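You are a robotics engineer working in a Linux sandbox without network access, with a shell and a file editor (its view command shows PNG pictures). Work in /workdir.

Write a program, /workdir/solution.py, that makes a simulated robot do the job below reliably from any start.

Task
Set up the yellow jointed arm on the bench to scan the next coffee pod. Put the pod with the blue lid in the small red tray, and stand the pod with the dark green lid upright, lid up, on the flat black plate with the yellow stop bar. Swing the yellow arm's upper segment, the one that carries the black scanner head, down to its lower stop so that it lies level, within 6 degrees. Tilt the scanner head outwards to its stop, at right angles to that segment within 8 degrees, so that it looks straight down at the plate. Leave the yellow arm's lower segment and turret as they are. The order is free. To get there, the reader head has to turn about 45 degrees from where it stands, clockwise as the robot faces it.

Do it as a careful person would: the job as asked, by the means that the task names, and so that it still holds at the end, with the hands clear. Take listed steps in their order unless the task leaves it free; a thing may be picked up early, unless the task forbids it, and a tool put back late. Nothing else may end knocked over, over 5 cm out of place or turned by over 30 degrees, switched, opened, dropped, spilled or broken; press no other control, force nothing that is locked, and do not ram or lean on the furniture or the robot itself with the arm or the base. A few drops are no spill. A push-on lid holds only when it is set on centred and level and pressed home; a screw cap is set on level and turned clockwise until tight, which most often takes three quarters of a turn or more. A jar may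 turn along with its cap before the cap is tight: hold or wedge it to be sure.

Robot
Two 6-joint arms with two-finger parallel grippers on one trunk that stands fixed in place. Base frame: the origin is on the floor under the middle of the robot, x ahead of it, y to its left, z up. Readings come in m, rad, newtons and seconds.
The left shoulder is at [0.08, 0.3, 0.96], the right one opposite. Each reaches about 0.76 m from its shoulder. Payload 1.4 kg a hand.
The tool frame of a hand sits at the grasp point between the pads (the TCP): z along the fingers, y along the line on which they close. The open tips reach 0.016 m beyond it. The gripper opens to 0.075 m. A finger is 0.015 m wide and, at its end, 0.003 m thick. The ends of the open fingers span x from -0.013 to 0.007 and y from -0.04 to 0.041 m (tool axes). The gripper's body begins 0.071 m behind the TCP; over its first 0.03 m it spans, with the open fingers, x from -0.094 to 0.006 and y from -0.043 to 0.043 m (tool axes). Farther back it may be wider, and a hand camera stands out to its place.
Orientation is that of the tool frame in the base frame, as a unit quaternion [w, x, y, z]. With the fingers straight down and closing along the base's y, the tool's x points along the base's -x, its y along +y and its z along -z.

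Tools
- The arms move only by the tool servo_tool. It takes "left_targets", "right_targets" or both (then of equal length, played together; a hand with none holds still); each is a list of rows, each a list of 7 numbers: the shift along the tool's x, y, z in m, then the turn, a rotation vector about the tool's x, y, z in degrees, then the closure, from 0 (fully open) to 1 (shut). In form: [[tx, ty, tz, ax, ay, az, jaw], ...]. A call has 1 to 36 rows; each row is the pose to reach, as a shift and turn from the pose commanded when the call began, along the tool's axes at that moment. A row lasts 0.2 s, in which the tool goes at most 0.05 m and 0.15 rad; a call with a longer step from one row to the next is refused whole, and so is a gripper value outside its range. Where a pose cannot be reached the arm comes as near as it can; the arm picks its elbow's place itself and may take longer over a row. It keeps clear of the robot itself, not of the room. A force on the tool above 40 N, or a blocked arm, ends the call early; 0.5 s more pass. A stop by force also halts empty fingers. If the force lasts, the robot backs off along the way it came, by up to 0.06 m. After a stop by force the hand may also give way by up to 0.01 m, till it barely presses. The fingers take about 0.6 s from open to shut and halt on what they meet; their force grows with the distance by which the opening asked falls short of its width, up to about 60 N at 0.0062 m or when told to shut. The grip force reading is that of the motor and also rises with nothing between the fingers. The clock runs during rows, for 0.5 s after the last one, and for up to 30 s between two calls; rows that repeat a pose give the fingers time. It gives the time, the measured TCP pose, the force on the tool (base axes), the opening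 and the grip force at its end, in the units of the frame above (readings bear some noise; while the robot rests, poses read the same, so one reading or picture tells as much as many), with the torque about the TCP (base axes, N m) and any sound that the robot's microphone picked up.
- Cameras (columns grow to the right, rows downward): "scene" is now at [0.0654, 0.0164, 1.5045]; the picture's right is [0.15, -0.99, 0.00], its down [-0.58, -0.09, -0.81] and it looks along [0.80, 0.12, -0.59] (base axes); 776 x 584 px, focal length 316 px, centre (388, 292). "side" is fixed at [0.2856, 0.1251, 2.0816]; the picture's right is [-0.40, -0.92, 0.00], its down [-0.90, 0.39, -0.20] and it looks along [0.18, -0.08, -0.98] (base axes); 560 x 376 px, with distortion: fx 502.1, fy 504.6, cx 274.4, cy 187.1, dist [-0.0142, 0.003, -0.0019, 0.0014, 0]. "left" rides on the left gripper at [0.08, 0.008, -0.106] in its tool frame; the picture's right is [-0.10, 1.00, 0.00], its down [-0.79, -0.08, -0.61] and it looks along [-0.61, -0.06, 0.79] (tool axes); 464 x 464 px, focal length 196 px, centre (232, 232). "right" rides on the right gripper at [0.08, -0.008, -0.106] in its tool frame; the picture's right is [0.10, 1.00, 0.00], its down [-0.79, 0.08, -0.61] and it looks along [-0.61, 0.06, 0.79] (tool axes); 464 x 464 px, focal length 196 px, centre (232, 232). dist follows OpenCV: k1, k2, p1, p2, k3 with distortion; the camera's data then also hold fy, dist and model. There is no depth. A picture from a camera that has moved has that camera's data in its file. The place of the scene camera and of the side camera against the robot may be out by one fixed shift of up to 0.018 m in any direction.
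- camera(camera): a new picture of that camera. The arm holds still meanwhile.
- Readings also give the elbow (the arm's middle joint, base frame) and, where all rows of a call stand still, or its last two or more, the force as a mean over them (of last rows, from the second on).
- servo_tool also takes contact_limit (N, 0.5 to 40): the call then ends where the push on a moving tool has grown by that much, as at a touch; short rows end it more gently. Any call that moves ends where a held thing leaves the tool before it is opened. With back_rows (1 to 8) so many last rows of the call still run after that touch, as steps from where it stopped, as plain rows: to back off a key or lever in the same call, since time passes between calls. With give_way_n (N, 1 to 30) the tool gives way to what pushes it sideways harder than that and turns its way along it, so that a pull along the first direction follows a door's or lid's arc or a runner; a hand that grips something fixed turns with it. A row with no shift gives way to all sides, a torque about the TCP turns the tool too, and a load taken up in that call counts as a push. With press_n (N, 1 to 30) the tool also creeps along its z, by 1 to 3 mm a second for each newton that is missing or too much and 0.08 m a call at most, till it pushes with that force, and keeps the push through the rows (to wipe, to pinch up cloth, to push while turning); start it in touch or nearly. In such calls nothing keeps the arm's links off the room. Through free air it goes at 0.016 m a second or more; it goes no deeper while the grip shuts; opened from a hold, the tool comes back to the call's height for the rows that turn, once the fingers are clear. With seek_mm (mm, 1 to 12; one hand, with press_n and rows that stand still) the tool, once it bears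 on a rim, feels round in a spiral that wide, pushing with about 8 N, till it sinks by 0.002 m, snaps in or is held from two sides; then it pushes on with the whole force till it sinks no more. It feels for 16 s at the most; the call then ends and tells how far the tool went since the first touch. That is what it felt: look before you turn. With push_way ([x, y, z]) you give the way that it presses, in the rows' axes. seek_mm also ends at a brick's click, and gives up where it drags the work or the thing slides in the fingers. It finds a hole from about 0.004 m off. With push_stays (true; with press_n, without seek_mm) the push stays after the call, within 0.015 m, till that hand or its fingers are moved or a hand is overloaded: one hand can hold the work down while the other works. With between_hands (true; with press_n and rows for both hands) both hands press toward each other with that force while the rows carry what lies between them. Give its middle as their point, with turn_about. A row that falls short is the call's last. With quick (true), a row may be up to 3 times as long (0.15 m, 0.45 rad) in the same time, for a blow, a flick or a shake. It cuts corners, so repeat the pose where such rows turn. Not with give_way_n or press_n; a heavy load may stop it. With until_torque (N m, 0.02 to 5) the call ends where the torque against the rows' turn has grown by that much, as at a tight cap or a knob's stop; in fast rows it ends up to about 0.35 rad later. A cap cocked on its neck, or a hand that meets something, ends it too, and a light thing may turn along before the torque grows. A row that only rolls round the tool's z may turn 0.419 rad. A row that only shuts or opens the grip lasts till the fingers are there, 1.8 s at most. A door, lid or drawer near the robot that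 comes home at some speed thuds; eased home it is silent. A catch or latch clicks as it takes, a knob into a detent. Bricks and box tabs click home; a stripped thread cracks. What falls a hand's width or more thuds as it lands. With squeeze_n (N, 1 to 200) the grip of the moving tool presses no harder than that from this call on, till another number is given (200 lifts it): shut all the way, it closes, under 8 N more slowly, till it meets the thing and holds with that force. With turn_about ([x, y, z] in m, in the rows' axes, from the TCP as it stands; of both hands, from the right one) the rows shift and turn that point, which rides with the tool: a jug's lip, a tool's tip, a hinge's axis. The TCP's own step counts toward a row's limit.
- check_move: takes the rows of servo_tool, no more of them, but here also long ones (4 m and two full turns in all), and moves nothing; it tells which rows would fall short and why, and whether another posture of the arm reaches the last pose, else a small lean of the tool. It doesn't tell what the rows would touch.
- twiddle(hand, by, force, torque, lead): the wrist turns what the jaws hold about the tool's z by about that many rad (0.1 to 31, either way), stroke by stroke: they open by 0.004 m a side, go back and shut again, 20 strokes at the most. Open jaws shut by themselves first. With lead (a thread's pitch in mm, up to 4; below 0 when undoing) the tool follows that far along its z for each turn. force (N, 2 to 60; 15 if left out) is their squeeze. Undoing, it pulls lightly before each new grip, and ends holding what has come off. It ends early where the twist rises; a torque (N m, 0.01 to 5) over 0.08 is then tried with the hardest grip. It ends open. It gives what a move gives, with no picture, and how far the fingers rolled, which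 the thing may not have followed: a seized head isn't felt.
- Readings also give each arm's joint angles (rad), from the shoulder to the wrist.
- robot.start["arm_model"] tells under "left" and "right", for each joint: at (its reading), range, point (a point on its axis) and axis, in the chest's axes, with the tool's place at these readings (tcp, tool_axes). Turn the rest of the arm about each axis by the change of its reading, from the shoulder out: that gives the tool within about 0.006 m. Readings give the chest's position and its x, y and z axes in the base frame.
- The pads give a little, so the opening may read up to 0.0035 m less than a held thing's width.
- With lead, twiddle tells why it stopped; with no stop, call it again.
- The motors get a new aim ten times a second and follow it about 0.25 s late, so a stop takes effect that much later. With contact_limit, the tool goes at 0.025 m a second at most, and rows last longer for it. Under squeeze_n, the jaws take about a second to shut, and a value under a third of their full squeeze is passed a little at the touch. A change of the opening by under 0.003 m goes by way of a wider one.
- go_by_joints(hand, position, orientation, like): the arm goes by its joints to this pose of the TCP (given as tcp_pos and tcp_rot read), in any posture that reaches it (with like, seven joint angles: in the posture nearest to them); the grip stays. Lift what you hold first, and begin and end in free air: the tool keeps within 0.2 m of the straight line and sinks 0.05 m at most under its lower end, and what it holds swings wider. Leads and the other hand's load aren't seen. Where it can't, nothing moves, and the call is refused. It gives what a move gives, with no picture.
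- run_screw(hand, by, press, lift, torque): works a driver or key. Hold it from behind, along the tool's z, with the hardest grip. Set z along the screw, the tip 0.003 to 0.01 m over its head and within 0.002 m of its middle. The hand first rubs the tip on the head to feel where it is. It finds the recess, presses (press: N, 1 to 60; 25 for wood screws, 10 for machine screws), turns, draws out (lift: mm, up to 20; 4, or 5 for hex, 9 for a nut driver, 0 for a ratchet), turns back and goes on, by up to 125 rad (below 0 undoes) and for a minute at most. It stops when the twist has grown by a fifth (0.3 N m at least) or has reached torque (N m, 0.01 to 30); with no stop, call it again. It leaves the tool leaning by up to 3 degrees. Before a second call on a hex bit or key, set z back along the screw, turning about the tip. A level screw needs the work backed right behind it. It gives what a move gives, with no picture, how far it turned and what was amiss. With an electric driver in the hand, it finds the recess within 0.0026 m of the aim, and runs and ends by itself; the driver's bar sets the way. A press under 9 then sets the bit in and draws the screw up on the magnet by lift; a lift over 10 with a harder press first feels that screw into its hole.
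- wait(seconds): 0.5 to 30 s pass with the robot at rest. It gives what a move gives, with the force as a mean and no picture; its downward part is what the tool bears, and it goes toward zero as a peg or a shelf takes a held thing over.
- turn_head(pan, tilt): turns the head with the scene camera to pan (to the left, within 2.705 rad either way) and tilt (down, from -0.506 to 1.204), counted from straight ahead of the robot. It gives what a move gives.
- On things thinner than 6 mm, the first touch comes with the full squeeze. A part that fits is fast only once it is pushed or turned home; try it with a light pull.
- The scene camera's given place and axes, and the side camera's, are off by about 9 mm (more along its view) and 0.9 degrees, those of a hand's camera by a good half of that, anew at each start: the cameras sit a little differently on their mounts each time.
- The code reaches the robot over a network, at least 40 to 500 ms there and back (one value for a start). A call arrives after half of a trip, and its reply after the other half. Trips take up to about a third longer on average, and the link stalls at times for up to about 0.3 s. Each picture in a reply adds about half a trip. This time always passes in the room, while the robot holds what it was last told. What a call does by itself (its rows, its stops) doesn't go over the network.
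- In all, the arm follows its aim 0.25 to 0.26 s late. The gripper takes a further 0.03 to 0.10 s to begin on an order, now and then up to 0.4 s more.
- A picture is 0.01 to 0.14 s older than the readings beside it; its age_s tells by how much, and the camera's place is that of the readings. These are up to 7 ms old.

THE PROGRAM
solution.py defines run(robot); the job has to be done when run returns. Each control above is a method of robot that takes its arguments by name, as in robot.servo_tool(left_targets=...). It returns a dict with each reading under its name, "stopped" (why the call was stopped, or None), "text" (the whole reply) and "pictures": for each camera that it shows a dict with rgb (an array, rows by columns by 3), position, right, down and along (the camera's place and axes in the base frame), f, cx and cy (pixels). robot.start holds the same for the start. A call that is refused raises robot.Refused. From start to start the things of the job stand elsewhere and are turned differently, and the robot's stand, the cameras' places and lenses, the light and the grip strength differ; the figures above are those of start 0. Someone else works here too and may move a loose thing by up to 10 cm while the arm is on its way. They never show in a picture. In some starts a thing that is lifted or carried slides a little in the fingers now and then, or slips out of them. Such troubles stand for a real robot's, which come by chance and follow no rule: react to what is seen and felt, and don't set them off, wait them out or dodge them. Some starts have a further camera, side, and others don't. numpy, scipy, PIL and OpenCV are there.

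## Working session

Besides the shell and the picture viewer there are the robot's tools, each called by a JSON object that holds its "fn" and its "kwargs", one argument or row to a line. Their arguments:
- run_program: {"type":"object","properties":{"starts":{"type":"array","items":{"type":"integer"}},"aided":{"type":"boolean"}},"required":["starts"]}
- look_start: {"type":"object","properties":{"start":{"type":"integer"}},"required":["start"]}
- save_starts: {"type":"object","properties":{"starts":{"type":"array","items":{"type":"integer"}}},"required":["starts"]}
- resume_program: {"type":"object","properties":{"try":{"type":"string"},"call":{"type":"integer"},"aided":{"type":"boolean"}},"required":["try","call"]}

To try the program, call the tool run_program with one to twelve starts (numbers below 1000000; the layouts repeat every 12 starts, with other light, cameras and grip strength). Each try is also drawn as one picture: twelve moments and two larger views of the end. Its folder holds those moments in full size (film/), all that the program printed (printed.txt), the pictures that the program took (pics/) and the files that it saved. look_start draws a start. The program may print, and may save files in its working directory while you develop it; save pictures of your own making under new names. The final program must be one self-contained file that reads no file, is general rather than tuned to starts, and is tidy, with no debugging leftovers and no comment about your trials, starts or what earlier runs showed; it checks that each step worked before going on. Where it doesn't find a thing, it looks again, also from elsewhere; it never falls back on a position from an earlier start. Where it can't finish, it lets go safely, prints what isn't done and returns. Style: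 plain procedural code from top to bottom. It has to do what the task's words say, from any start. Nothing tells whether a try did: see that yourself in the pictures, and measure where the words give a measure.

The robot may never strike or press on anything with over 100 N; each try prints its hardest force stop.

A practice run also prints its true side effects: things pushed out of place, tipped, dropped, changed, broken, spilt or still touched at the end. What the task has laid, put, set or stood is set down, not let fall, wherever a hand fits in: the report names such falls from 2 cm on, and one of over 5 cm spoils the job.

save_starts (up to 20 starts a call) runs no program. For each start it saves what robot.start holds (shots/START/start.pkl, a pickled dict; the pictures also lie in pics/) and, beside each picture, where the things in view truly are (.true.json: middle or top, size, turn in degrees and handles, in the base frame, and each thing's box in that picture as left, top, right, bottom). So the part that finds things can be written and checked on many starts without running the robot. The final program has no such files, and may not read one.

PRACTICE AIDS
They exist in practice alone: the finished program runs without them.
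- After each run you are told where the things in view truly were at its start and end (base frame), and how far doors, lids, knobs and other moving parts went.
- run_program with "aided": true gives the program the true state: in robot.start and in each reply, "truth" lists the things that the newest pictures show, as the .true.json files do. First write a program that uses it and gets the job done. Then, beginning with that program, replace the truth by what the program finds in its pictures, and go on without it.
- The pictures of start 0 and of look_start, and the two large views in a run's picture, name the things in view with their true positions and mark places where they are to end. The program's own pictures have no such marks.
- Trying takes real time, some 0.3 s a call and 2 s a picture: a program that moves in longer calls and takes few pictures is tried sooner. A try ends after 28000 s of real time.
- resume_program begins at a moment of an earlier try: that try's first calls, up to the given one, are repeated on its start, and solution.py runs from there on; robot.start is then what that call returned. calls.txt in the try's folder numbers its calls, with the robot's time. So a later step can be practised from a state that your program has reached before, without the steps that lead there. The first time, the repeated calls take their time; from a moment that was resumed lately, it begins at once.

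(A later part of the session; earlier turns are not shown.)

{"fn": "run_program", "kwargs": {
  "starts": [132,133,134,135,136,137,138,139,140,141,142,143]
}}

```text
start 132: the program ran to its end; ended at 220 s after 177 calls; force stops 0; side effects: none; picture: runs/017_start132/film.png
truly, at the start (base frame, m): rejected decaf pod middle [0.518, 0.14, 0.825], turned 120.0 degrees; reject tray top [0.613, 0.3, 0.805], turned -68.0 degrees; coffee pod middle [0.456, -0.037, 0.822], turned 96.0 degrees; reading nest top [0.512, 0.165, 0.803], turned 90.0 degrees; yellow arm upper segment middle [0.506, -0.02, 1.224], turned to 30.0 degrees (shut 0.0, open 60.0); reader head middle [0.509, 0.124, 1.282], turned to 45.0 degrees (shut 0.0, open 45.0); leak tester lid middle [0.495, 0.45, 0.896], turned to -0.0 degrees (shut 0.0, open 105.0); leak tester catch middle [0.571, 0.45, 0.879], turned to 0.0 degrees (shut 0.0, open 90.0); reject tray middle [0.613, 0.3, 0.827], turned -68.0 degrees; yellow arm turret middle [0.503, -0.13, 0.912], turned to -0.0 degrees (shut 0.0, open -70.0); rear case flap middle [0.443, -0.478, 1.026], turned to 104.0 degrees (shut 0.0, open 150.0); read button middle [0.601, -0.17, 0.84], slid to -0.0 (shut 0.0, open 0.004); yellow arm lower segment middle [0.51, -0.108, 1.053], turned to -0.0 degrees (shut 0.0, open -20.0); right case flap middle [0.63, -0.353, 1.032], turned to 98.0 degrees (shut 0.0, open 150.0); shipping case middle [0.63, -0.478, 0.886], turned 90.0 degrees; check scale middle [0.522, 0.655, 0.809], turned 90.0 degrees
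truly, at the end (base frame, m): rejected decaf pod middle [0.587, 0.298, 0.828], turned 140.0 degrees; reject tray top [0.608, 0.303, 0.805], turned -69.0 degrees; coffee pod middle [0.51, 0.165, 0.825], turned 106.0 degrees; reading nest top [0.512, 0.165, 0.803], turned 90.0 degrees; yellow arm upper segment middle [0.506, -0.008, 1.186], turned to 1.0 degrees (shut 0.0, open 60.0); reader head middle [0.509, 0.168, 1.158], turned to -0.6 degrees (shut 0.0, open 45.0); rear case flap middle [0.443, -0.478, 1.026], turned to 104.0 degrees (shut 0.0, open 150.0); leak tester lid middle [0.495, 0.45, 0.896], turned to -0.0 degrees (shut 0.0, open 105.0); yellow arm turret middle [0.503, -0.13, 0.912], turned to -0.0 degrees (shut 0.0, open -70.0); leak tester catch middle [0.571, 0.45, 0.879], turned to 0.0 degrees (shut 0.0, open 90.0); yellow arm lower segment middle [0.51, -0.107, 1.053], turned to 0.4 degrees (shut 0.0, open -20.0); reject tray middle [0.608, 0.303, 0.827], turned -69.0 degrees; right case flap middle [0.63, -0.353, 1.032], turned to 98.0 degrees (shut 0.0, open 150.0); leak test button middle [0.613, 0.5, 0.866], slid to -0.0 (shut 0.0, open 0.004); read button middle [0.601, -0.17, 0.84], slid to -0.0 (shut 0.0, open 0.004); shipping case middle [0.63, -0.478, 0.886], turned 90.0 degrees
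truly, parts that move: yellow arm upper segment turns from 0 (shut) to 60 (open) degrees: 30 at the start, -0 to 30 on the way, 1 at the end; reader head turns from 0 (shut) to 45 (open) degrees: 45 at the start, -0.6 to 45 on the way, -0.6 at the end; leak tester lid turns from 0 (shut) to 105 (open) degrees: -0 at the start, -0 to -0 on the way, -0 at the end; leak tester catch turns from 0 (shut) to 90 (open) degrees: 0 at the start, 0 to 0 on the way, 0 at the end; yellow arm turret turns from 0 (shut) to -70 (open) degrees: -0 at the start, -0.2 to -0 on the way, -0 at the end; rear case flap turns from 0 (shut) to 150 (open) degrees: 104 at the start, 104 to 104 on the way, 104 at the end; read button slides from 0 (shut) to 4 (open) mm: -0 at the start, -0 to -0 on the way, -0 at the end; yellow arm lower segment turns from 0 (shut) to -20 (open) degrees: -0 at the start, -0 to 0.4 on the way, 0.4 at the end
Done.

start 133: the program ran to its end; ended at 184 s after 184 calls; force stops 0; side effects: none; picture: runs/017_start133/film.png
truly, at the start (base frame, m): rejected decaf pod middle [0.568, 0.148, 0.825], turned -77.0 degrees; reject tray top [0.52, 0.3, 0.803], turned 90.0 degrees; coffee pod middle [0.444, 0.045, 0.822], turned 124.0 degrees; reading nest top [0.512, 0.165, 0.803], turned 90.0 degrees; yellow arm upper segment middle [0.506, -0.02, 1.224], turned to 30.0 degrees (shut 0.0, open 60.0); reader head middle [0.509, 0.124, 1.282], turned to 45.0 degrees (shut 0.0, open 45.0); reject tray middle [0.52, 0.3, 0.825], turned 90.0 degrees; leak tester lid middle [0.495, 0.45, 0.896], turned to -0.0 degrees (shut 0.0, open 105.0); leak tester catch middle [0.571, 0.45, 0.879], turned to 0.0 degrees (shut 0.0, open 90.0);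 yellow arm turret middle [0.503, -0.13, 0.912], turned to -0.0 degrees (shut 0.0, open -70.0); rear case flap middle [0.443, -0.478, 1.026], turned to 104.0 degrees (shut 0.0, open 150.0); leak test button middle [0.613, 0.5, 0.866], slid to -0.0 (shut 0.0, open 0.004); read button middle [0.601, -0.17, 0.84], slid to -0.0 (shut 0.0, open 0.004); yellow arm lower segment middle [0.51, -0.108, 1.053], turned to -0.0 degrees (shut 0.0, open -20.0); right case flap middle [0.63, -0.353, 1.032], turned to 98.0 degrees (shut 0.0, open 150.0); shipping case middle [0.63, -0.478, 0.886], turned 90.0 degrees
truly, at the end (base frame, m): rejected decaf pod middle [0.52, 0.301, 0.826], turned -21.0 degrees; reject tray top [0.52, 0.3, 0.803], turned 90.0 degrees; coffee pod middle [0.513, 0.162, 0.825], turned 124.0 degrees; reading nest top [0.512, 0.165, 0.803], turned 90.0 degrees; yellow arm upper segment middle [0.506, -0.008, 1.187], turned to 1.4 degrees (shut 0.0, open 60.0); reader head middle [0.509, 0.167, 1.16], turned to -0.2 degrees (shut 0.0, open 45.0); rear case flap middle [0.443, -0.478, 1.026], turned to 104.0 degrees (shut 0.0, open 150.0); leak tester lid middle [0.495, 0.45, 0.896], turned to -0.0 degrees (shut 0.0, open 105.0); reject tray middle [0.52, 0.3, 0.825], turned 90.0 degrees; yellow arm turret middle [0.503, -0.13, 0.912], turned to -0.0 degrees (shut 0.0, open -70.0); yellow arm lower segment middle [0.51, -0.108, 1.053], turned to 0.3 degrees (shut 0.0, open -20.0); leak tester catch middle [0.571, 0.45, 0.879], turned to 0.0 degrees (shut 0.0, open 90.0); right case flap middle [0.63, -0.353, 1.032], turned to 98.0 degrees (shut 0.0, open 150.0); read button middle [0.601, -0.17, 0.84], slid to -0.0 (shut 0.0, open 0.004); leak test button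 middle [0.613, 0.5, 0.866], slid to -0.0 (shut 0.0, open 0.004); shipping case middle [0.63, -0.478, 0.886], turned 90.0 degrees
truly, parts that move: yellow arm upper segment turns from 0 (shut) to 60 (open) degrees: 30 at the start, -0 to 30 on the way, 1.4 at the end; reader head turns from 0 (shut) to 45 (open) degrees: 45 at the start, -0.2 to 45 on the way, -0.2 at the end; leak tester lid turns from 0 (shut) to 105 (open) degrees: -0 at the start, -0 to -0 on the way, -0 at the end; leak tester catch turns from 0 (shut) to 90 (open) degrees: 0 at the start, 0 to 0 on the way, 0 at the end; yellow arm turret turns from 0 (shut) to -70 (open) degrees: -0 at the start, -0.2 to -0 on the way, -0 at the end; rear case flap turns from 0 (shut) to 150 (open) degrees: 104 at the start, 104 to 104 on the way, 104 at the end; leak test button slides from 0 (shut) to 4 (open) mm: -0 at the start, -0 to -0 on the way, -0 at the end; read button slides from 0 (shut) to 4 (open) mm: -0 at the start, -0 to -0 on the way, -0 at the end
Done.

start 134: the program ran to its end; ended at 309 s after 228 calls; force stops 0; side effects: none; picture: runs/017_start134/film.png
truly, at the start (base frame, m): rejected decaf pod middle [0.585, 0.094, 0.825], turned 37.0 degrees; reject tray top [0.57, 0.2, 0.803], turned 90.0 degrees; coffee pod middle [0.635, -0.102, 0.822], turned 97.0 degrees; reading nest top [0.562, 0.065, 0.803], turned 90.0 degrees; yellow arm upper segment middle [0.556, -0.12, 1.224], turned to 30.0 degrees (shut 0.0, open 60.0); reader head middle [0.559, 0.024, 1.282], turned to 45.0 degrees (shut 0.0, open 45.0); leak tester lid middle [0.545, 0.35, 0.896], turned to -0.0 degrees (shut 0.0, open 105.0); yellow arm turret middle [0.553, -0.23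, 0.912], turned to 0.0 degrees (shut 0.0, open -70.0); reject tray middle [0.57, 0.2, 0.825], turned 90.0 degrees; leak tester catch middle [0.621, 0.35, 0.879], turned to 0.0 degrees (shut 0.0, open 90.0); yellow arm lower segment middle [0.56, -0.208, 1.053], turned to -0.0 degrees (shut 0.0, open -20.0); leak test button middle [0.663, 0.4, 0.866], slid to -0.0 (shut 0.0, open 0.004); check scale middle [0.572, 0.555, 0.809], turned 90.0 degrees; rear case flap middle [0.493, -0.578, 1.026], turned to 104.0 degrees (shut 0.0, open 150.0); right case flap middle [0.68, -0.453, 1.032], turned to 98.0 degrees (shut 0.0, open 150.0); shipping case middle [0.68, -0.578, 0.886], turned 90.0 degrees
truly, at the end (base frame, m): rejected decaf pod middle [0.563, 0.213, 0.826], turned 132.0 degrees; reject tray top [0.57, 0.2, 0.803], turned 90.0 degrees; coffee pod middle [0.559, 0.064, 0.825], turned 97.0 degrees; reading nest top [0.562, 0.065, 0.803], turned 90.0 degrees; yellow arm upper segment middle [0.556, -0.107, 1.185], turned to -0.0 degrees (shut 0.0, open 60.0); reader head middle [0.559, 0.067, 1.153], turned to -0.5 degrees (shut 0.0, open 45.0); leak tester lid middle [0.545, 0.35, 0.896], turned to -0.0 degrees (shut 0.0, open 105.0); yellow arm turret middle [0.553, -0.23, 0.912], turned to -0.1 degrees (shut 0.0, open -70.0); yellow arm lower segment middle [0.56, -0.207, 1.053], turned to 0.5 degrees (shut 0.0, open -20.0); rear case flap middle [0.493, -0.578, 1.026], turned to 104.0 degrees (shut 0.0, open 150.0); reject tray middle [0.57, 0.2, 0.825], turned 90.0 degrees; leak tester catch middle [0.621, 0.35, 0.879], turned to 0.0 degrees (shut 0.0, open 90.0); leak test button middle [0.663, 0.4, 0.866], slid to -0.0 (shut 0.0, open 0.004); check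 scale middle [0.572, 0.555, 0.809], turned 90.0 degrees; right case flap middle [0.68, -0.453, 1.032], turned to 98.0 degrees (shut 0.0, open 150.0)
truly, parts that move: yellow arm upper segment turns from 0 (shut) to 60 (open) degrees: 30 at the start, -0 to 30 on the way, -0 at the end; reader head turns from 0 (shut) to 45 (open) degrees: 45 at the start, -7.5 to 45 on the way, -0.5 at the end; leak tester lid turns from 0 (shut) to 105 (open) degrees: -0 at the start, -0 to -0 on the way, -0 at the end; yellow arm turret turns from 0 (shut) to -70 (open) degrees: 0 at the start, -0.4 to 0 on the way, -0.1 at the end; leak tester catch turns from 0 (shut) to 90 (open) degrees: 0 at the start, 0 to 0 on the way, 0 at the end; yellow arm lower segment turns from 0 (shut) to -20 (open) degrees: -0 at the start, -0 to 0.5 on the way, 0.5 at the end; leak test button slides from 0 (shut) to 4 (open) mm: -0 at the start, -0 to -0 on the way, -0 at the end; rear case flap turns from 0 (shut) to 150 (open) degrees: 104 at the start, 104 to 104 on the way, 104 at the end
Done.

start 135: the program ran to its end; ended at 197 s after 173 calls; force stops 0; side effects: none; picture: runs/017_start135/film.png
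truly, at the start (base frame, m): rejected decaf pod middle [0.509, 0.046, 0.825], turned 70.0 degrees; reject tray top [0.539, 0.198, 0.803], turned -94.0 degrees; coffee pod middle [0.488, -0.104, 0.822], turned -77.0 degrees; reading nest top [0.562, 0.065, 0.803], turned 90.0 degrees; yellow arm upper segment middle [0.556, -0.12, 1.224], turned to 30.0 degrees (shut 0.0, open 60.0); reader head middle [0.559, 0.024, 1.282], turned to 45.0 degrees (shut 0.0, open 45.0); leak tester lid middle [0.545, 0.35, 0.896], turned to -0.0 degrees (shut 0.0, open 105.0); yellow arm turret middle [0.553, -0.23, 0.912], turned to -0.0 degrees (shut 0.0, open -70.0); reject tray middle [0.539, 0.198, 0.825], turned -94.0 degrees; leak tester catch middle [0.621, 0.35, 0.879], turned to 0.0 degrees (shut 0.0, open 90.0); yellow arm lower segment middle [0.56, -0.208, 1.053], turned to -0.0 degrees (shut 0.0, open -20.0); read button middle [0.651, -0.27, 0.84], slid to -0.0 (shut 0.0, open 0.004); leak test button middle [0.663, 0.4, 0.866], slid to -0.0 (shut 0.0, open 0.004); check scale middle [0.572, 0.555, 0.809], turned 90.0 degrees; rear case flap middle [0.493, -0.578, 1.026], turned to 104.0 degrees (shut 0.0, open 150.0); right case flap middle [0.68, -0.453, 1.032], turned to 98.0 degrees (shut 0.0, open 150.0)
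truly, at the end (base frame, m): rejected decaf pod middle [0.538, 0.199, 0.826], turned 167.0 degrees; reject tray top [0.539, 0.198, 0.803], turned -94.0 degrees; coffee pod middle [0.561, 0.065, 0.825], turned -67.0 degrees; reading nest top [0.562, 0.065, 0.803], turned 90.0 degrees; yellow arm upper segment middle [0.556, -0.108, 1.187], turned to 1.5 degrees (shut 0.0, open 60.0); reader head middle [0.559, 0.067, 1.161], turned to -0.0 degrees (shut 0.0, open 45.0); leak tester lid middle [0.545, 0.35, 0.896], turned to -0.0 degrees (shut 0.0, open 105.0); yellow arm turret middle [0.553, -0.23, 0.912], turned to -0.0 degrees (shut 0.0, open -70.0); yellow arm lower segment middle [0.56, -0.208, 1.053], turned to 0.3 degrees (shut 0.0, open -20.0); rear case flap middle [0.493, -0.578, 1.026], turned to 104.0 degrees (shut 0.0, open 150.0); reject tray middle [0.539, 0.198, 0.825], turned -94.0 degrees; leak tester catch middle [0.621, 0.35, 0.879], turned to 0.0 degrees (shut 0.0, open 90.0); check scale middle [0.572, 0.555, 0.809], turned 90.0 degrees; leak test button middle [0.663, 0.4, 0.866], slid to -0.0 (shut 0.0, open 0.004); read button middle [0.651, -0.27, 0.84], slid to -0.0 (shut 0.0, open 0.004)
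truly, parts that move: yellow arm upper segment turns from 0 (shut) to 60 (open) degrees: 30 at the start, -0 to 30 on the way, 1.5 at the end; reader head turns from 0 (shut) to 45 (open) degrees: 45 at the start, -0 to 45 on the way, -0 at the end; leak tester lid turns from 0 (shut) to 105 (open) degrees: -0 at the start, -0 to -0 on the way, -0 at the end; yellow arm turret turns from 0 (shut) to -70 (open) degrees: -0 at the start, -0.3 to -0 on the way, -0 at the end; leak tester catch turns from 0 (shut) to 90 (open) degrees: 0 at the start, 0 to 0 on the way, 0 at the end; yellow arm lower segment turns from 0 (shut) to -20 (open) degrees: -0 at the start, -0 to 0.3 on the way, 0.3 at the end; read button slides from 0 (shut) to 4 (open) mm: -0 at the start, -0 to -0 on the way, -0 at the end; leak test button slides from 0 (shut) to 4 (open) mm: -0 at the start, -0 to -0 on the way, -0 at the end
Done.

start 136: the program ran to its end; ended at 222 s after 179 calls; force stops 0; side effects: none; picture: runs/017_start136/film.png
truly, at the start (base frame, m): rejected decaf pod middle [0.483, 0.126, 0.825], turned 174.0 degrees; reject tray top [0.619, 0.267, 0.805], turned 93.0 degrees; coffee pod middle [0.516, -0.077, 0.822], turned 59.0 degrees; reading nest top [0.512, 0.115, 0.803], turned 90.0 degrees; yellow arm upper segment middle [0.506, -0.07, 1.224], turned to 30.0 degrees (shut 0.0, open 60.0); reader head middle [0.509, 0.074, 1.282], turned to 45.0 degrees (shut 0.0, open 45.0); leak tester lid middle [0.495, 0.4, 0.896], turned to -0.0 degrees (shut 0.0, open 105.0); yellow arm turret middle [0.503, -0.18, 0.912], turned to -0.0 degrees (shut 0.0, open -70.0); leak tester catch middle [0.571, 0.4, 0.879], turned to 0.0 degrees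 (shut 0.0, open 90.0); read button middle [0.601, -0.22, 0.84], slid to -0.0 (shut 0.0, open 0.004); reject tray middle [0.619, 0.266, 0.827], turned 93.0 degrees; yellow arm lower segment middle [0.51, -0.158, 1.053], turned to -0.0 degrees (shut 0.0, open -20.0); leak test button middle [0.613, 0.45, 0.866], slid to -0.0 (shut 0.0, open 0.004); rear case flap middle [0.443, -0.528, 1.026], turned to 104.0 degrees (shut 0.0, open 150.0); right case flap middle [0.63, -0.403, 1.032], turned to 98.0 degrees (shut 0.0, open 150.0); shipping case middle [0.63, -0.528, 0.886], turned 90.0 degrees
truly, at the end (base frame, m): rejected decaf pod middle [0.609, 0.278, 0.828], turned -106.0 degrees; reject tray top [0.619, 0.267, 0.805], turned 93.0 degrees; coffee pod middle [0.51, 0.117, 0.825], turned 70.0 degrees; reading nest top [0.512, 0.115, 0.803], turned 90.0 degrees; yellow arm upper segment middle [0.507, -0.057, 1.186], turned to 0.4 degrees (shut 0.0, open 60.0); reader head middle [0.511, 0.118, 1.155], turned to -2.1 degrees (shut 0.0, open 45.0); leak tester lid middle [0.495, 0.4, 0.896], turned to -0.0 degrees (shut 0.0, open 105.0); rear case flap middle [0.443, -0.528, 1.026], turned to 104.0 degrees (shut 0.0, open 150.0); yellow arm turret middle [0.503, -0.18, 0.912], turned to -0.4 degrees (shut 0.0, open -70.0); yellow arm lower segment middle [0.51, -0.157, 1.053], turned to 0.5 degrees (shut 0.0, open -20.0); leak tester catch middle [0.571, 0.4, 0.879], turned to 0.0 degrees (shut 0.0, open 90.0); right case flap middle [0.63, -0.403, 1.032], turned to 98.0 degrees (shut 0.0, open 150.0); leak test button middle [0.613, 0.45, 0.866], slid to -0.0 (shut 0.0, open 0.004); reject tray middle [0.619, 0.266, 0.827], turned 93.0 degrees; read button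 middle [0.601, -0.22, 0.84], slid to -0.0 (shut 0.0, open 0.004); check scale middle [0.522, 0.605, 0.809], turned 90.0 degrees
truly, parts that move: yellow arm upper segment turns from 0 (shut) to 60 (open) degrees: 30 at the start, -0 to 30 on the way, 0.4 at the end; reader head turns from 0 (shut) to 45 (open) degrees: 45 at the start, -2.1 to 45 on the way, -2.1 at the end; leak tester lid turns from 0 (shut) to 105 (open) degrees: -0 at the start, -0 to -0 on the way, -0 at the end; yellow arm turret turns from 0 (shut) to -70 (open) degrees: -0 at the start, -0.7 to -0 on the way, -0.4 at the end; leak tester catch turns from 0 (shut) to 90 (open) degrees: 0 at the start, 0 to 0 on the way, 0 at the end; read button slides from 0 (shut) to 4 (open) mm: -0 at the start, -0 to -0 on the way, -0 at the end; yellow arm lower segment turns from 0 (shut) to -20 (open) degrees: -0 at the start, -0 to 0.5 on the way, 0.5 at the end; leak test button slides from 0 (shut) to 4 (open) mm: -0 at the start, -0 to -0 on the way, -0 at the end
Done.

start 137: the program ran to its end; ended at 217 s after 176 calls; force stops 0; side effects: none; picture: runs/017_start137/film.png
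truly, at the start (base frame, m): rejected decaf pod middle [0.544, 0.049, 0.825], turned -34.0 degrees; reject tray top [0.618, 0.189, 0.805], turned 110.0 degrees; coffee pod middle [0.623, -0.067, 0.822], turned 155.0 degrees; reading nest top [0.562, 0.065, 0.803], turned 90.0 degrees; yellow arm upper segment middle [0.556, -0.12, 1.224], turned to 30.0 degrees (shut 0.0, open 60.0); reader head middle [0.559, 0.024, 1.282], turned to 45.0 degrees (shut 0.0, open 45.0); leak tester lid middle [0.545, 0.35, 0.896], turned to -0.0 degrees (shut 0.0, open 105.0); yellow arm turret middle [0.553, -0.23, 0.912], turned to -0.0 degrees (shut 0.0, open -70.0); leak tester catch middle [0.621, 0.35, 0.879], turned to 0.0 degrees (shut 0.0, open 90.0); yellow arm lower segment middle [0.56, -0.208, 1.053], turned to -0.0 degrees (shut 0.0, open -20.0); reject tray middle [0.618, 0.189, 0.827], turned 110.0 degrees; read button middle [0.651, -0.27, 0.84], slid to -0.0 (shut 0.0, open 0.004); leak test button middle [0.663, 0.4, 0.866], slid to -0.0 (shut 0.0, open 0.004); check scale middle [0.572, 0.555, 0.809], turned 90.0 degrees; rear case flap middle [0.493, -0.578, 1.026], turned to 104.0 degrees (shut 0.0, open 150.0); right case flap middle [0.68, -0.453, 1.032], turned to 98.0 degrees (shut 0.0, open 150.0)
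truly, at the end (base frame, m): rejected decaf pod middle [0.599, 0.176, 0.828], turned -26.0 degrees; reject tray top [0.614, 0.189, 0.805], turned 108.0 degrees; coffee pod middle [0.54, 0.048, 0.825], turned 155.0 degrees; reading nest top [0.562, 0.065, 0.803], turned 90.0 degrees; yellow arm upper segment middle [0.556, -0.108, 1.188], turned to 1.7 degrees (shut 0.0, open 60.0); reader head middle [0.559, 0.068, 1.161], turned to -1.8 degrees (shut 0.0, open 45.0); leak tester lid middle [0.545, 0.35, 0.896], turned to -0.0 degrees (shut 0.0, open 105.0); yellow arm turret middle [0.553, -0.23, 0.912], turned to -0.0 degrees (shut 0.0, open -70.0); rear case flap middle [0.493, -0.578, 1.026], turned to 104.0 degrees (shut 0.0, open 150.0); yellow arm lower segment middle [0.56, -0.207, 1.053], turned to 0.4 degrees (shut 0.0, open -20.0); leak tester catch middle [0.621, 0.35, 0.879], turned to 0.0 degrees (shut 0.0, open 90.0); reject tray middle [0.614, 0.189, 0.827], turned 108.0 degrees; leak test button middle [0.663, 0.4, 0.866], slid to -0.0 (shut 0.0, open 0.004); check scale middle [0.572, 0.555, 0.809], turned 90.0 degrees; read button middle [0.651, -0.27, 0.84], slid to -0.0 (shut 0.0, open 0.004)
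truly, parts that move: yellow arm upper segment turns from 0 (shut) to 60 (open) degrees: 30 at the start, 0 to 30 on the way, 1.7 at the end; reader head turns from 0 (shut) to 45 (open) degrees: 45 at the start, -1.8 to 45 on the way, -1.8 at the end; leak tester lid turns from 0 (shut) to 105 (open) degrees: -0 at the start, -0 to -0 on the way, -0 at the end; yellow arm turret turns from 0 (shut) to -70 (open) degrees: -0 at the start, -0.1 to -0 on the way, -0 at the end; leak tester catch turns from 0 (shut) to 90 (open) degrees: 0 at the start, 0 to 0 on the way, 0 at the end; yellow arm lower segment turns from 0 (shut) to -20 (open) degrees: -0 at the start, -0 to 0.4 on the way, 0.4 at the end; read button slides from 0 (shut) to 4 (open) mm: -0 at the start, -0 to -0 on the way, -0 at the end; leak test button slides from 0 (shut) to 4 (open) mm: -0 at the start, -0 to -0 on the way, -0 at the end
Done.

start 138: the program ran to its end; ended at 187 s after 185 calls; force stops 0; side effects: none; picture: runs/017_start138/film.png
truly, at the start (base frame, m): rejected decaf pod middle [0.476, 0.144, 0.825], turned -93.0 degrees; reject tray top [0.52, 0.25, 0.803], turned 90.0 degrees; coffee pod middle [0.525, -0.072, 0.822], turned -50.0 degrees; reading nest top [0.512, 0.115, 0.803], turned 90.0 degrees; yellow arm upper segment middle [0.506, -0.07, 1.224], turned to 30.0 degrees (shut 0.0, open 60.0); reader head middle [0.509, 0.074, 1.282], turned to 45.0 degrees (shut 0.0, open 45.0); leak tester lid middle [0.495, 0.4, 0.896], turned to -0.0 degrees (shut 0.0, open 105.0); reject tray middle [0.52, 0.25, 0.825], turned 90.0 degrees; yellow arm turret middle [0.503, -0.18, 0.912], turned to -0.0 degrees (shut 0.0, open -70.0); leak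 tester catch middle [0.571, 0.4, 0.879], turned to 0.0 degrees (shut 0.0, open 90.0); read button middle [0.601, -0.22, 0.84], slid to -0.0 (shut 0.0, open 0.004); yellow arm lower segment middle [0.51, -0.158, 1.053], turned to -0.0 degrees (shut 0.0, open -20.0); leak test button middle [0.613, 0.45, 0.866], slid to -0.0 (shut 0.0, open 0.004); rear case flap middle [0.443, -0.528, 1.026], turned to 104.0 degrees (shut 0.0, open 150.0); right case flap middle [0.63, -0.403, 1.032], turned to 98.0 degrees (shut 0.0, open 150.0); shipping case middle [0.63, -0.528, 0.886], turned 90.0 degrees
truly, at the end (base frame, m): rejected decaf pod middle [0.522, 0.252, 0.826], turned -91.0 degrees; reject tray top [0.52, 0.25, 0.803], turned 90.0 degrees; coffee pod middle [0.512, 0.114, 0.825], turned -53.0 degrees; reading nest top [0.512, 0.115, 0.803], turned 90.0 degrees; yellow arm upper segment middle [0.506, -0.058, 1.188], turned to 2.2 degrees (shut 0.0, open 60.0); reader head middle [0.509, 0.117, 1.164], turned to 0.9 degrees (shut 0.0, open 45.0); leak tester lid middle [0.495, 0.4, 0.896], turned to -0.0 degrees (shut 0.0, open 105.0); rear case flap middle [0.443, -0.528, 1.026], turned to 104.0 degrees (shut 0.0, open 150.0); yellow arm turret middle [0.503, -0.18, 0.912], turned to -0.0 degrees (shut 0.0, open -70.0); yellow arm lower segment middle [0.51, -0.158, 1.053], turned to 0.3 degrees (shut 0.0, open -20.0); reject tray middle [0.52, 0.25, 0.825], turned 90.0 degrees; leak tester catch middle [0.571, 0.4, 0.879], turned to 0.0 degrees (shut 0.0, open 90.0); right case flap middle [0.63, -0.403, 1.032], turned to 98.0 degrees (shut 0.0, open 150.0); read button middle [0.601, -0.22, 0.84], slid to -0.0 (shut 0.0, open 0.004); leak test button middle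 [0.613, 0.45, 0.866], slid to -0.0 (shut 0.0, open 0.004); stacker clamp knob middle [0.221, 0.695, 1.067], turned to 0.0 degrees (shut 0.0, open 120.0)
truly, parts that move: yellow arm upper segment turns from 0 (shut) to 60 (open) degrees: 30 at the start, -0 to 30 on the way, 2.2 at the end; reader head turns from 0 (shut) to 45 (open) degrees: 45 at the start, 0.9 to 45 on the way, 0.9 at the end; leak tester lid turns from 0 (shut) to 105 (open) degrees: -0 at the start, -0 to -0 on the way, -0 at the end; yellow arm turret turns from 0 (shut) to -70 (open) degrees: -0 at the start, -0.3 to -0 on the way, -0 at the end; leak tester catch turns from 0 (shut) to 90 (open) degrees: 0 at the start, 0 to 0 on the way, 0 at the end; read button slides from 0 (shut) to 4 (open) mm: -0 at the start, -0 to -0 on the way, -0 at the end; yellow arm lower segment turns from 0 (shut) to -20 (open) degrees: -0 at the start, -0 to 0.3 on the way, 0.3 at the end; leak test button slides from 0 (shut) to 4 (open) mm: -0 at the start, -0 to -0 on the way, -0 at the end
Done.

start 139: the program ran to its end; ended at 173 s after 157 calls; force stops 0; side effects: none; picture: runs/017_start139/film.png
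truly, at the start (base frame, m): rejected decaf pod middle [0.538, 0.025, 0.825], turned 4.0 degrees; reject tray top [0.608, 0.125, 0.805], turned -92.0 degrees; coffee pod middle [0.624, -0.09, 0.822], turned -83.0 degrees; reading nest top [0.612, 0.015, 0.803], turned 90.0 degrees; yellow arm upper segment middle [0.606, -0.17, 1.224], turned to 30.0 degrees (shut 0.0, open 60.0); reader head middle [0.609, -0.026, 1.282], turned to 45.0 degrees (shut 0.0, open 45.0); leak tester lid middle [0.595, 0.3, 0.896], turned to -0.0 degrees (shut 0.0, open 105.0); yellow arm turret middle [0.603, -0.28, 0.912], turned to -0.0 degrees (shut 0.0, open -70.0); leak tester catch middle [0.671, 0.3, 0.879], turned to 0.0 degrees (shut 0.0, open 90.0); yellow arm lower segment middle [0.61, -0.258, 1.053], turned to -0.0 degrees (shut 0.0, open -20.0); reject tray middle [0.608, 0.126, 0.827], turned -92.0 degrees; check scale middle [0.622, 0.505, 0.809], turned 90.0 degrees; leak test button middle [0.713, 0.35, 0.866], slid to -0.0 (shut 0.0, open 0.004); rear case flap middle [0.543, -0.628, 1.026], turned to 104.0 degrees (shut 0.0, open 150.0); lot coder plug middle [0.535, 0.66, 0.844], turned 90.0 degrees; right case flap middle [0.73, -0.503, 1.032], turned to 98.0 degrees (shut 0.0, open 150.0)
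truly, at the end (base frame, m): rejected decaf pod middle [0.584, 0.125, 0.828], turned 14.0 degrees; reject tray top [0.608, 0.125, 0.805], turned -92.0 degrees; coffee pod middle [0.612, 0.014, 0.825], turned -83.0 degrees; reading nest top [0.612, 0.015, 0.803], turned 90.0 degrees; yellow arm upper segment middle [0.607, -0.158, 1.186], turned to 0.3 degrees (shut 0.0, open 60.0); reader head middle [0.61, 0.017, 1.155], turned to -0.5 degrees (shut 0.0, open 45.0); yellow arm turret middle [0.603, -0.28, 0.912], turned to -0.2 degrees (shut 0.0, open -70.0); leak tester lid middle [0.595, 0.3, 0.896], turned to -0.0 degrees (shut 0.0, open 105.0); yellow arm lower segment middle [0.61, -0.258, 1.053], turned to 0.3 degrees (shut 0.0, open -20.0); rear case flap middle [0.543, -0.628, 1.026], turned to 104.0 degrees (shut 0.0, open 150.0); leak tester catch middle [0.671, 0.3, 0.879], turned to 0.0 degrees (shut 0.0, open 90.0); check scale middle [0.622, 0.505, 0.809], turned 90.0 degrees; side guide middle [0.278, 0.746, 1.147], slid to 0.0 (shut 0.0, open 0.04); reject tray middle [0.608, 0.126, 0.827], turned -92.0 degrees; lot coder plug middle [0.535, 0.66, 0.844], turned 90.0 degrees
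truly, parts that move: yellow arm upper segment turns from 0 (shut) to 60 (open) degrees: 30 at the start, -0 to 30 on the way, 0.3 at the end; reader head turns from 0 (shut) to 45 (open) degrees: 45 at the start, -0.5 to 45 on the way, -0.5 at the end; leak tester lid turns from 0 (shut) to 105 (open) degrees: -0 at the start, -0 to -0 on the way, -0 at the end; yellow arm turret turns from 0 (shut) to -70 (open) degrees: -0 at the start, -0.8 to -0 on the way, -0.2 at the end; leak tester catch turns from 0 (shut) to 90 (open) degrees: 0 at the start, 0 to 0 on the way, 0 at the end; yellow arm lower segment turns from 0 (shut) to -20 (open) degrees: -0 at the start, -0 to 0.3 on the way, 0.3 at the end; leak test button slides from 0 (shut) to 4 (open) mm: -0 at the start, -0 to -0 on the way, -0 at the end; rear case flap turns from 0 (shut) to 150 (open) degrees: 104 at the start, 104 to 104 on the way, 104 at the end
Done.

start 140: the program ran to its end; ended at 188 s after 177 calls; force stops 0; side effects: none; picture: runs/017_start140/film.png
truly, at the start (base frame, m): rejected decaf pod middle [0.55, 0.036, 0.825], turned 76.0 degrees; reject tray top [0.603, 0.19, 0.805], turned 97.0 degrees; coffee pod middle [0.507, -0.057, 0.822], turned 111.0 degrees; reading nest top [0.562, 0.065, 0.803], turned 90.0 degrees; yellow arm upper segment middle [0.556, -0.12, 1.224], turned to 30.0 degrees (shut 0.0, open 60.0); reader head middle [0.559, 0.024, 1.282], turned to 45.0 degrees (shut 0.0, open 45.0); leak tester lid middle [0.545, 0.35, 0.896], turned to -0.0 degrees (shut 0.0, open 105.0); yellow arm turret middle [0.553, -0.23, 0.912], turned to -0.0 degrees (shut 0.0, open -70.0); leak tester catch middle [0.621, 0.35, 0.879],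 turned to 0.0 degrees (shut 0.0, open 90.0); reject tray middle [0.603, 0.191, 0.827], turned 97.0 degrees; yellow arm lower segment middle [0.56, -0.208, 1.053], turned to -0.0 degrees (shut 0.0, open -20.0); read button middle [0.651, -0.27, 0.84], slid to -0.0 (shut 0.0, open 0.004); leak test button middle [0.663, 0.4, 0.866], slid to -0.0 (shut 0.0, open 0.004); check scale middle [0.572, 0.555, 0.809], turned 90.0 degrees; rear case flap middle [0.493, -0.578, 1.026], turned to 104.0 degrees (shut 0.0, open 150.0); right case flap middle [0.68, -0.453, 1.032], turned to 98.0 degrees (shut 0.0, open 150.0)
truly, at the end (base frame, m): rejected decaf pod middle [0.603, 0.188, 0.828], turned 77.0 degrees; reject tray top [0.603, 0.19, 0.805], turned 97.0 degrees; coffee pod middle [0.539, 0.051, 0.825], turned 109.0 degrees; reading nest top [0.562, 0.065, 0.803], turned 90.0 degrees; yellow arm upper segment middle [0.556, -0.108, 1.187], turned to 1.3 degrees (shut 0.0, open 60.0); reader head middle [0.56, 0.067, 1.16], turned to 0.0 degrees (shut 0.0, open 45.0); leak tester lid middle [0.545, 0.35, 0.896], turned to -0.0 degrees (shut 0.0, open 105.0); yellow arm turret middle [0.553, -0.23, 0.912], turned to -0.2 degrees (shut 0.0, open -70.0); yellow arm lower segment middle [0.56, -0.208, 1.053], turned to 0.3 degrees (shut 0.0, open -20.0); rear case flap middle [0.493, -0.578, 1.026], turned to 104.0 degrees (shut 0.0, open 150.0); leak tester catch middle [0.621, 0.35, 0.879], turned to 0.0 degrees (shut 0.0, open 90.0); reject tray middle [0.603, 0.191, 0.827], turned 97.0 degrees; read button middle [0.651, -0.27, 0.84], slid to -0.0 (shut 0.0, open 0.004); check scale middle [0.572, 0.555, 0.809], turned 90.0 degrees; leak test button middle [0.663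, 0.4, 0.866], slid to -0.0 (shut 0.0, open 0.004); right case flap middle [0.68, -0.453, 1.032], turned to 98.0 degrees (shut 0.0, open 150.0)
truly, parts that move: yellow arm upper segment turns from 0 (shut) to 60 (open) degrees: 30 at the start, -0 to 30 on the way, 1.3 at the end; reader head turns from 0 (shut) to 45 (open) degrees: 45 at the start, 0 to 45 on the way, 0 at the end; leak tester lid turns from 0 (shut) to 105 (open) degrees: -0 at the start, -0 to -0 on the way, -0 at the end; yellow arm turret turns from 0 (shut) to -70 (open) degrees: -0 at the start, -0.3 to -0 on the way, -0.2 at the end; leak tester catch turns from 0 (shut) to 90 (open) degrees: 0 at the start, 0 to 0 on the way, 0 at the end; yellow arm lower segment turns from 0 (shut) to -20 (open) degrees: -0 at the start, -0 to 0.3 on the way, 0.3 at the end; read button slides from 0 (shut) to 4 (open) mm: -0 at the start, -0 to -0 on the way, -0 at the end; leak test button slides from 0 (shut) to 4 (open) mm: -0 at the start, -0 to -0 on the way, -0 at the end
Done.

start 141: the program ran to its end; ended at 250 s after 241 calls; force stops 0; side effects: none; picture: runs/017_start141/film.png
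truly, at the start (base frame, m): rejected decaf pod middle [0.52, 0.175, 0.825], turned -92.0 degrees; reject tray top [0.52, 0.3, 0.803], turned 90.0 degrees; coffee pod middle [0.516, 0.012, 0.822], turned 37.0 degrees; reading nest top [0.512, 0.165, 0.803], turned 90.0 degrees; yellow arm upper segment middle [0.506, -0.02, 1.224], turned to 30.0 degrees (shut 0.0, open 60.0); reader head middle [0.509, 0.124, 1.282], turned to 45.0 degrees (shut 0.0, open 45.0); reject tray middle [0.52, 0.3, 0.825], turned 90.0 degrees; leak tester lid middle [0.495, 0.45, 0.896], turned to -0.0 degrees (shut 0.0, open 105.0); leak tester catch middle [0.571, 0.45, 0.879], turned to 0.0 degrees (shut 0.0, open 90.0); yellow arm turret middle [0.503, -0.13, 0.912], turned to -0.0 degrees (shut 0.0, open -70.0); rear case flap middle [0.443, -0.478, 1.026], turned to 104.0 degrees (shut 0.0, open 150.0); leak test button middle [0.613, 0.5, 0.866], slid to -0.0 (shut 0.0, open 0.004); yellow arm lower segment middle [0.51, -0.108, 1.053], turned to -0.0 degrees (shut 0.0, open -20.0); right case flap middle [0.63, -0.353, 1.032], turned to 98.0 degrees (shut 0.0, open 150.0); shipping case middle [0.63, -0.478, 0.886], turned 90.0 degrees; check scale middle [0.522, 0.655, 0.809], turned 90.0 degrees
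truly, at the end (base frame, m): rejected decaf pod middle [0.515, 0.301, 0.826], turned -14.0 degrees; reject tray top [0.52, 0.3, 0.803], turned 90.0 degrees; coffee pod middle [0.511, 0.163, 0.825], turned 37.0 degrees; reading nest top [0.512, 0.165, 0.803], turned 90.0 degrees; yellow arm upper segment middle [0.506, -0.008, 1.187], turned to 0.9 degrees (shut 0.0, open 60.0); reader head middle [0.509, 0.168, 1.158], turned to -2.2 degrees (shut 0.0, open 45.0); rear case flap middle [0.443, -0.478, 1.026], turned to 104.0 degrees (shut 0.0, open 150.0); leak tester lid middle [0.495, 0.45, 0.896], turned to -0.0 degrees (shut 0.0, open 105.0); reject tray middle [0.52, 0.3, 0.825], turned 90.0 degrees; yellow arm turret middle [0.503, -0.13, 0.912], turned to 0.0 degrees (shut 0.0, open -70.0); yellow arm lower segment middle [0.51, -0.107, 1.053], turned to 0.3 degrees (shut 0.0, open -20.0); leak tester catch middle [0.571, 0.45, 0.879], turned to 0.0 degrees (shut 0.0, open 90.0); right case flap middle [0.63, -0.353, 1.032], turned to 98.0 degrees (shut 0.0, open 150.0); read button middle [0.601, -0.17, 0.84], slid to -0.0 (shut 0.0, open 0.004); leak test button middle [0.613, 0.5, 0.866], slid to -0.0 (shut 0.0, open 0.004); shipping case middle [0.63, -0.478, 0.886], turned 90.0 degrees
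truly, parts that move: yellow arm upper segment turns from 0 (shut) to 60 (open) degrees: 30 at the start, -0 to 30 on the way, 0.9 at the end; reader head turns from 0 (shut) to 45 (open) degrees: 45 at the start, -15.3 to 45 on the way, -2.2 at the end; leak tester lid turns from 0 (shut) to 105 (open) degrees: -0 at the start, -0 to -0 on the way, -0 at the end; leak tester catch turns from 0 (shut) to 90 (open) degrees: 0 at the start, 0 to 0 on the way, 0 at the end; yellow arm turret turns from 0 (shut) to -70 (open) degrees: -0 at the start, -0.2 to -0 on the way, 0 at the end; rear case flap turns from 0 (shut) to 150 (open) degrees: 104 at the start, 104 to 104 on the way, 104 at the end; leak test button slides from 0 (shut) to 4 (open) mm: -0 at the start, -0 to -0 on the way, -0 at the end; yellow arm lower segment turns from 0 (shut) to -20 (open) degrees: -0 at the start, -0 to 0.4 on the way, 0.3 at the end
Done.

start 142: the program ran to its end; ended at 259 s after 181 calls; force stops 0; side effects: none; picture: runs/017_start142/film.png
truly, at the start (base frame, m): rejected decaf pod middle [0.584, 0.142, 0.825], turned 144.0 degrees; reject tray top [0.57, 0.25, 0.803], turned 90.0 degrees; coffee pod middle [0.595, -0.081, 0.822], turned -66.0 degrees; reading nest top [0.562, 0.115, 0.803], turned 90.0 degrees; yellow arm upper segment middle [0.556, -0.07, 1.224], turned to 30.0 degrees (shut 0.0, open 60.0); reader head middle [0.559, 0.074, 1.282], turned to 45.0 degrees (shut 0.0, open 45.0); leak tester lid middle [0.545, 0.4, 0.896], turned to -0.0 degrees (shut 0.0, open 105.0); reject tray middle [0.57, 0.25, 0.825], turned 90.0 degrees; yellow arm turret middle [0.553, -0.18, 0.912], turned to -0.0 degrees (shut 0.0, open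 -70.0); leak tester catch middle [0.621, 0.4, 0.879], turned to 0.0 degrees (shut 0.0, open 90.0); read button middle [0.651, -0.22, 0.84], slid to -0.0 (shut 0.0, open 0.004); yellow arm lower segment middle [0.56, -0.158, 1.053], turned to -0.0 degrees (shut 0.0, open -20.0); rear case flap middle [0.493, -0.528, 1.026], turned to 104.0 degrees (shut 0.0, open 150.0); leak test button middle [0.663, 0.45, 0.866], slid to -0.0 (shut 0.0, open 0.004); right case flap middle [0.68, -0.403, 1.032], turned to 98.0 degrees (shut 0.0, open 150.0); check scale middle [0.572, 0.605, 0.809], turned 90.0 degrees
truly, at the end (base frame, m): rejected decaf pod middle [0.564, 0.251, 0.826], turned -103.0 degrees; reject tray top [0.57, 0.25, 0.803], turned 90.0 degrees; coffee pod middle [0.562, 0.115, 0.825], turned -14.0 degrees; reading nest top [0.562, 0.115, 0.803], turned 90.0 degrees; yellow arm upper segment middle [0.556, -0.057, 1.186], turned to 0.9 degrees (shut 0.0, open 60.0); reader head middle [0.559, 0.118, 1.157], turned to -0.2 degrees (shut 0.0, open 45.0); leak tester lid middle [0.545, 0.4, 0.896], turned to -0.0 degrees (shut 0.0, open 105.0); rear case flap middle [0.493, -0.528, 1.026], turned to 104.0 degrees (shut 0.0, open 150.0); yellow arm turret middle [0.553, -0.18, 0.912], turned to -0.0 degrees (shut 0.0, open -70.0); yellow arm lower segment middle [0.56, -0.157, 1.053], turned to 0.5 degrees (shut 0.0, open -20.0); reject tray middle [0.57, 0.25, 0.825], turned 90.0 degrees; leak tester catch middle [0.621, 0.4, 0.879], turned to 0.0 degrees (shut 0.0, open 90.0); right case flap middle [0.68, -0.403, 1.032], turned to 98.0 degrees (shut 0.0, open 150.0); leak test button middle [0.663, 0.45, 0.866], slid to -0.0 (shut 0.0, open 0.004); read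 button middle [0.651, -0.22, 0.84], slid to -0.0 (shut 0.0, open 0.004); check scale middle [0.572, 0.605, 0.809], turned 90.0 degrees
truly, parts that move: yellow arm upper segment turns from 0 (shut) to 60 (open) degrees: 30 at the start, -0 to 30 on the way, 0.9 at the end; reader head turns from 0 (shut) to 45 (open) degrees: 45 at the start, -0.2 to 45 on the way, -0.2 at the end; leak tester lid turns from 0 (shut) to 105 (open) degrees: -0 at the start, -0 to -0 on the way, -0 at the end; yellow arm turret turns from 0 (shut) to -70 (open) degrees: -0 at the start, -0.2 to -0 on the way, -0 at the end; leak tester catch turns from 0 (shut) to 90 (open) degrees: 0 at the start, 0 to 0 on the way, 0 at the end; read button slides from 0 (shut) to 4 (open) mm: -0 at the start, -0 to -0 on the way, -0 at the end; yellow arm lower segment turns from 0 (shut) to -20 (open) degrees: -0 at the start, -0 to 0.5 on the way, 0.5 at the end; rear case flap turns from 0 (shut) to 150 (open) degrees: 104 at the start, 104 to 104 on the way, 104 at the end
Done.

start 143: the program ran to its end; ended at 305 s after 240 calls; force stops 0; side effects: none; picture: runs/017_start143/film.png
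truly, at the start (base frame, m): rejected decaf pod middle [0.475, 0.143, 0.825], turned -42.0 degrees; reject tray top [0.496, 0.282, 0.805], turned 92.0 degrees; coffee pod middle [0.533, 0.054, 0.822], turned 37.0 degrees; reading nest top [0.462, 0.165, 0.803], turned 90.0 degrees; yellow arm upper segment middle [0.456, -0.02, 1.224], turned to 30.0 degrees (shut 0.0, open 60.0); reader head middle [0.459, 0.124, 1.282], turned to 45.0 degrees (shut 0.0, open 45.0); reject tray middle [0.496, 0.283, 0.827], turned 92.0 degrees; leak tester lid middle [0.445, 0.45, 0.896], turned to -0.0 degrees (shut 0.0, open 105.0); leak tester catch middle [0.521, 0.45, 0.879], turned to 0.0 degrees (shut 0.0, open 90.0); yellow arm turret middle [0.453, -0.13, 0.912], turned to -0.0 degrees (shut 0.0, open -70.0); rear case flap middle [0.393, -0.478, 1.026], turned to 104.0 degrees (shut 0.0, open 150.0); leak test button middle [0.563, 0.5, 0.866], slid to -0.0 (shut 0.0, open 0.004); yellow arm lower segment middle [0.46, -0.108, 1.053], turned to -0.0 degrees (shut 0.0, open -20.0); right case flap middle [0.58, -0.353, 1.032], turned to 98.0 degrees (shut 0.0, open 150.0); shipping case middle [0.58, -0.478, 0.886], turned 90.0 degrees; check scale middle [0.472, 0.655, 0.809], turned 90.0 degrees
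truly, at the end (base frame, m): rejected decaf pod middle [0.496, 0.282, 0.828], turned 64.0 degrees; reject tray top [0.496, 0.282, 0.805], turned 92.0 degrees; coffee pod middle [0.458, 0.164, 0.825], turned 37.0 degrees; reading nest top [0.462, 0.165, 0.803], turned 90.0 degrees; yellow arm upper segment middle [0.456, -0.007, 1.188], turned to 2.0 degrees (shut 0.0, open 60.0); reader head middle [0.459, 0.17, 1.162], turned to -3.4 degrees (shut 0.0, open 45.0); rear case flap middle [0.393, -0.478, 1.026], turned to 104.0 degrees (shut 0.0, open 150.0); leak tester lid middle [0.445, 0.45, 0.896], turned to -0.0 degrees (shut 0.0, open 105.0); yellow arm turret middle [0.453, -0.13, 0.912], turned to -0.0 degrees (shut 0.0, open -70.0); reject tray middle [0.496, 0.283, 0.827], turned 92.0 degrees; yellow arm lower segment middle [0.46, -0.107, 1.053], turned to 0.5 degrees (shut 0.0, open -20.0); leak tester catch middle [0.521, 0.45, 0.879], turned to 0.0 degrees (shut 0.0, open 90.0); right case flap middle [0.58, -0.353, 1.032], turned to 98.0 degrees (shut 0.0, open 150.0); read button middle [0.551, -0.17, 0.84], slid to -0.0 (shut 0.0, open 0.004); leak test button middle [0.563, 0.5, 0.866], slid to -0.0 (shut 0.0, open 0.004); shipping case middle [0.58, -0.478, 0.886], turned 90.0 degrees
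truly, parts that move: yellow arm upper segment turns from 0 (shut) to 60 (open) degrees: 30 at the start, -0 to 30 on the way, 2 at the end; reader head turns from 0 (shut) to 45 (open) degrees: 45 at the start, -3.4 to 45 on the way, -3.4 at the end; leak tester lid turns from 0 (shut) to 105 (open) degrees: -0 at the start, -0 to -0 on the way, -0 at the end; leak tester catch turns from 0 (shut) to 90 (open) degrees: 0 at the start, 0 to 0 on the way, 0 at the end; yellow arm turret turns from 0 (shut) to -70 (open) degrees: -0 at the start, -1.4 to -0 on the way, -0 at the end; rear case flap turns from 0 (shut) to 150 (open) degrees: 104 at the start, 104 to 104 on the way, 104 at the end; leak test button slides from 0 (shut) to 4 (open) mm: -0 at the start, -0 to -0 on the way, -0 at the end; yellow arm lower segment turns from 0 (shut) to -20 (open) degrees: -0 at the start, -0 to 0.5 on the way, 0.5 at the end
Done.
```

```bash
cd /workdir && md5sum solution.py solution_final1.py && ls runs | grep 017 | tr '\n' ' ' && echo && ls runs/017_start141 runs/017_start141/pics | head -60 && head -5 runs/017_start141/calls.txt | cut -c1-250 && grep -n -E "camera|turn_head" runs/017_start141/calls.txt | cut -c1-120
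```

```text
87f19b3636ec495116a5e99455625e3f  solution.py
87f19b3636ec495116a5e99455625e3f  solution_final1.py
017_start132 017_start133 017_start134 017_start135 017_start136 017_start137 017_start138 017_start139 017_start140 017_start141 017_start142 017_start143 
runs/017_start141:
calls.txt
film
film.png
pics
printed.txt
solution.py

runs/017_start141/pics:
000_left.json
000_left.png
000_right.json
000_right.png
000_scene.json
000_scene.png
000_side.json
000_side.png
007_scene.json
007_scene.png
008_scene.json
008_scene.png
013_left.json
013_left.png
017_left.json
017_left.png
020_left.json
020_left.png
024_left.json
024_left.png
038_left.json
038_left.png
065_scene.json
065_scene.png
069_left.json
069_left.png
072_left.json
072_left.png
075_left.json
075_left.png
090_left.json
090_left.png
116_scene.json
116_scene.png
121_right.json
121_right.png
126_right.json
126_right.png
169_scene.json
169_scene.png
173_right.json
173_right.png
205_scene.json
205_scene.png
209_right.json
209_right.png
238_scene.json
238_scene.png
243_left.json
243_left.png
271_scene.json
1 0.1 s check_move
2 2.3 s servo_tool
3 2.5 s check_move
4 4.5 s servo_tool
5 5.7 s turn_head
5:5 5.7 s turn_head
6:6 5.8 s camera
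7:7 6.6 s camera
11:11 13.9 s camera
14:14 20.1 s camera
17:17 22.3 s camera
20:20 24.9 s camera
32:32 40.1 s camera
55:55 60.3 s camera
58:58 67.3 s camera
61:61 69.7 s camera
64:64 72.3 s camera
76:76 85.1 s camera
99:99 103.5 s camera
103:103 110.5 s camera
107:107 121.0 s camera
146:146 153.0 s camera
150:150 160.3 s camera
179:179 185.7 s camera
183:183 192.9 s camera
210:210 215.1 s camera
214:214 226.7 s camera
241:241 249.7 s camera
```

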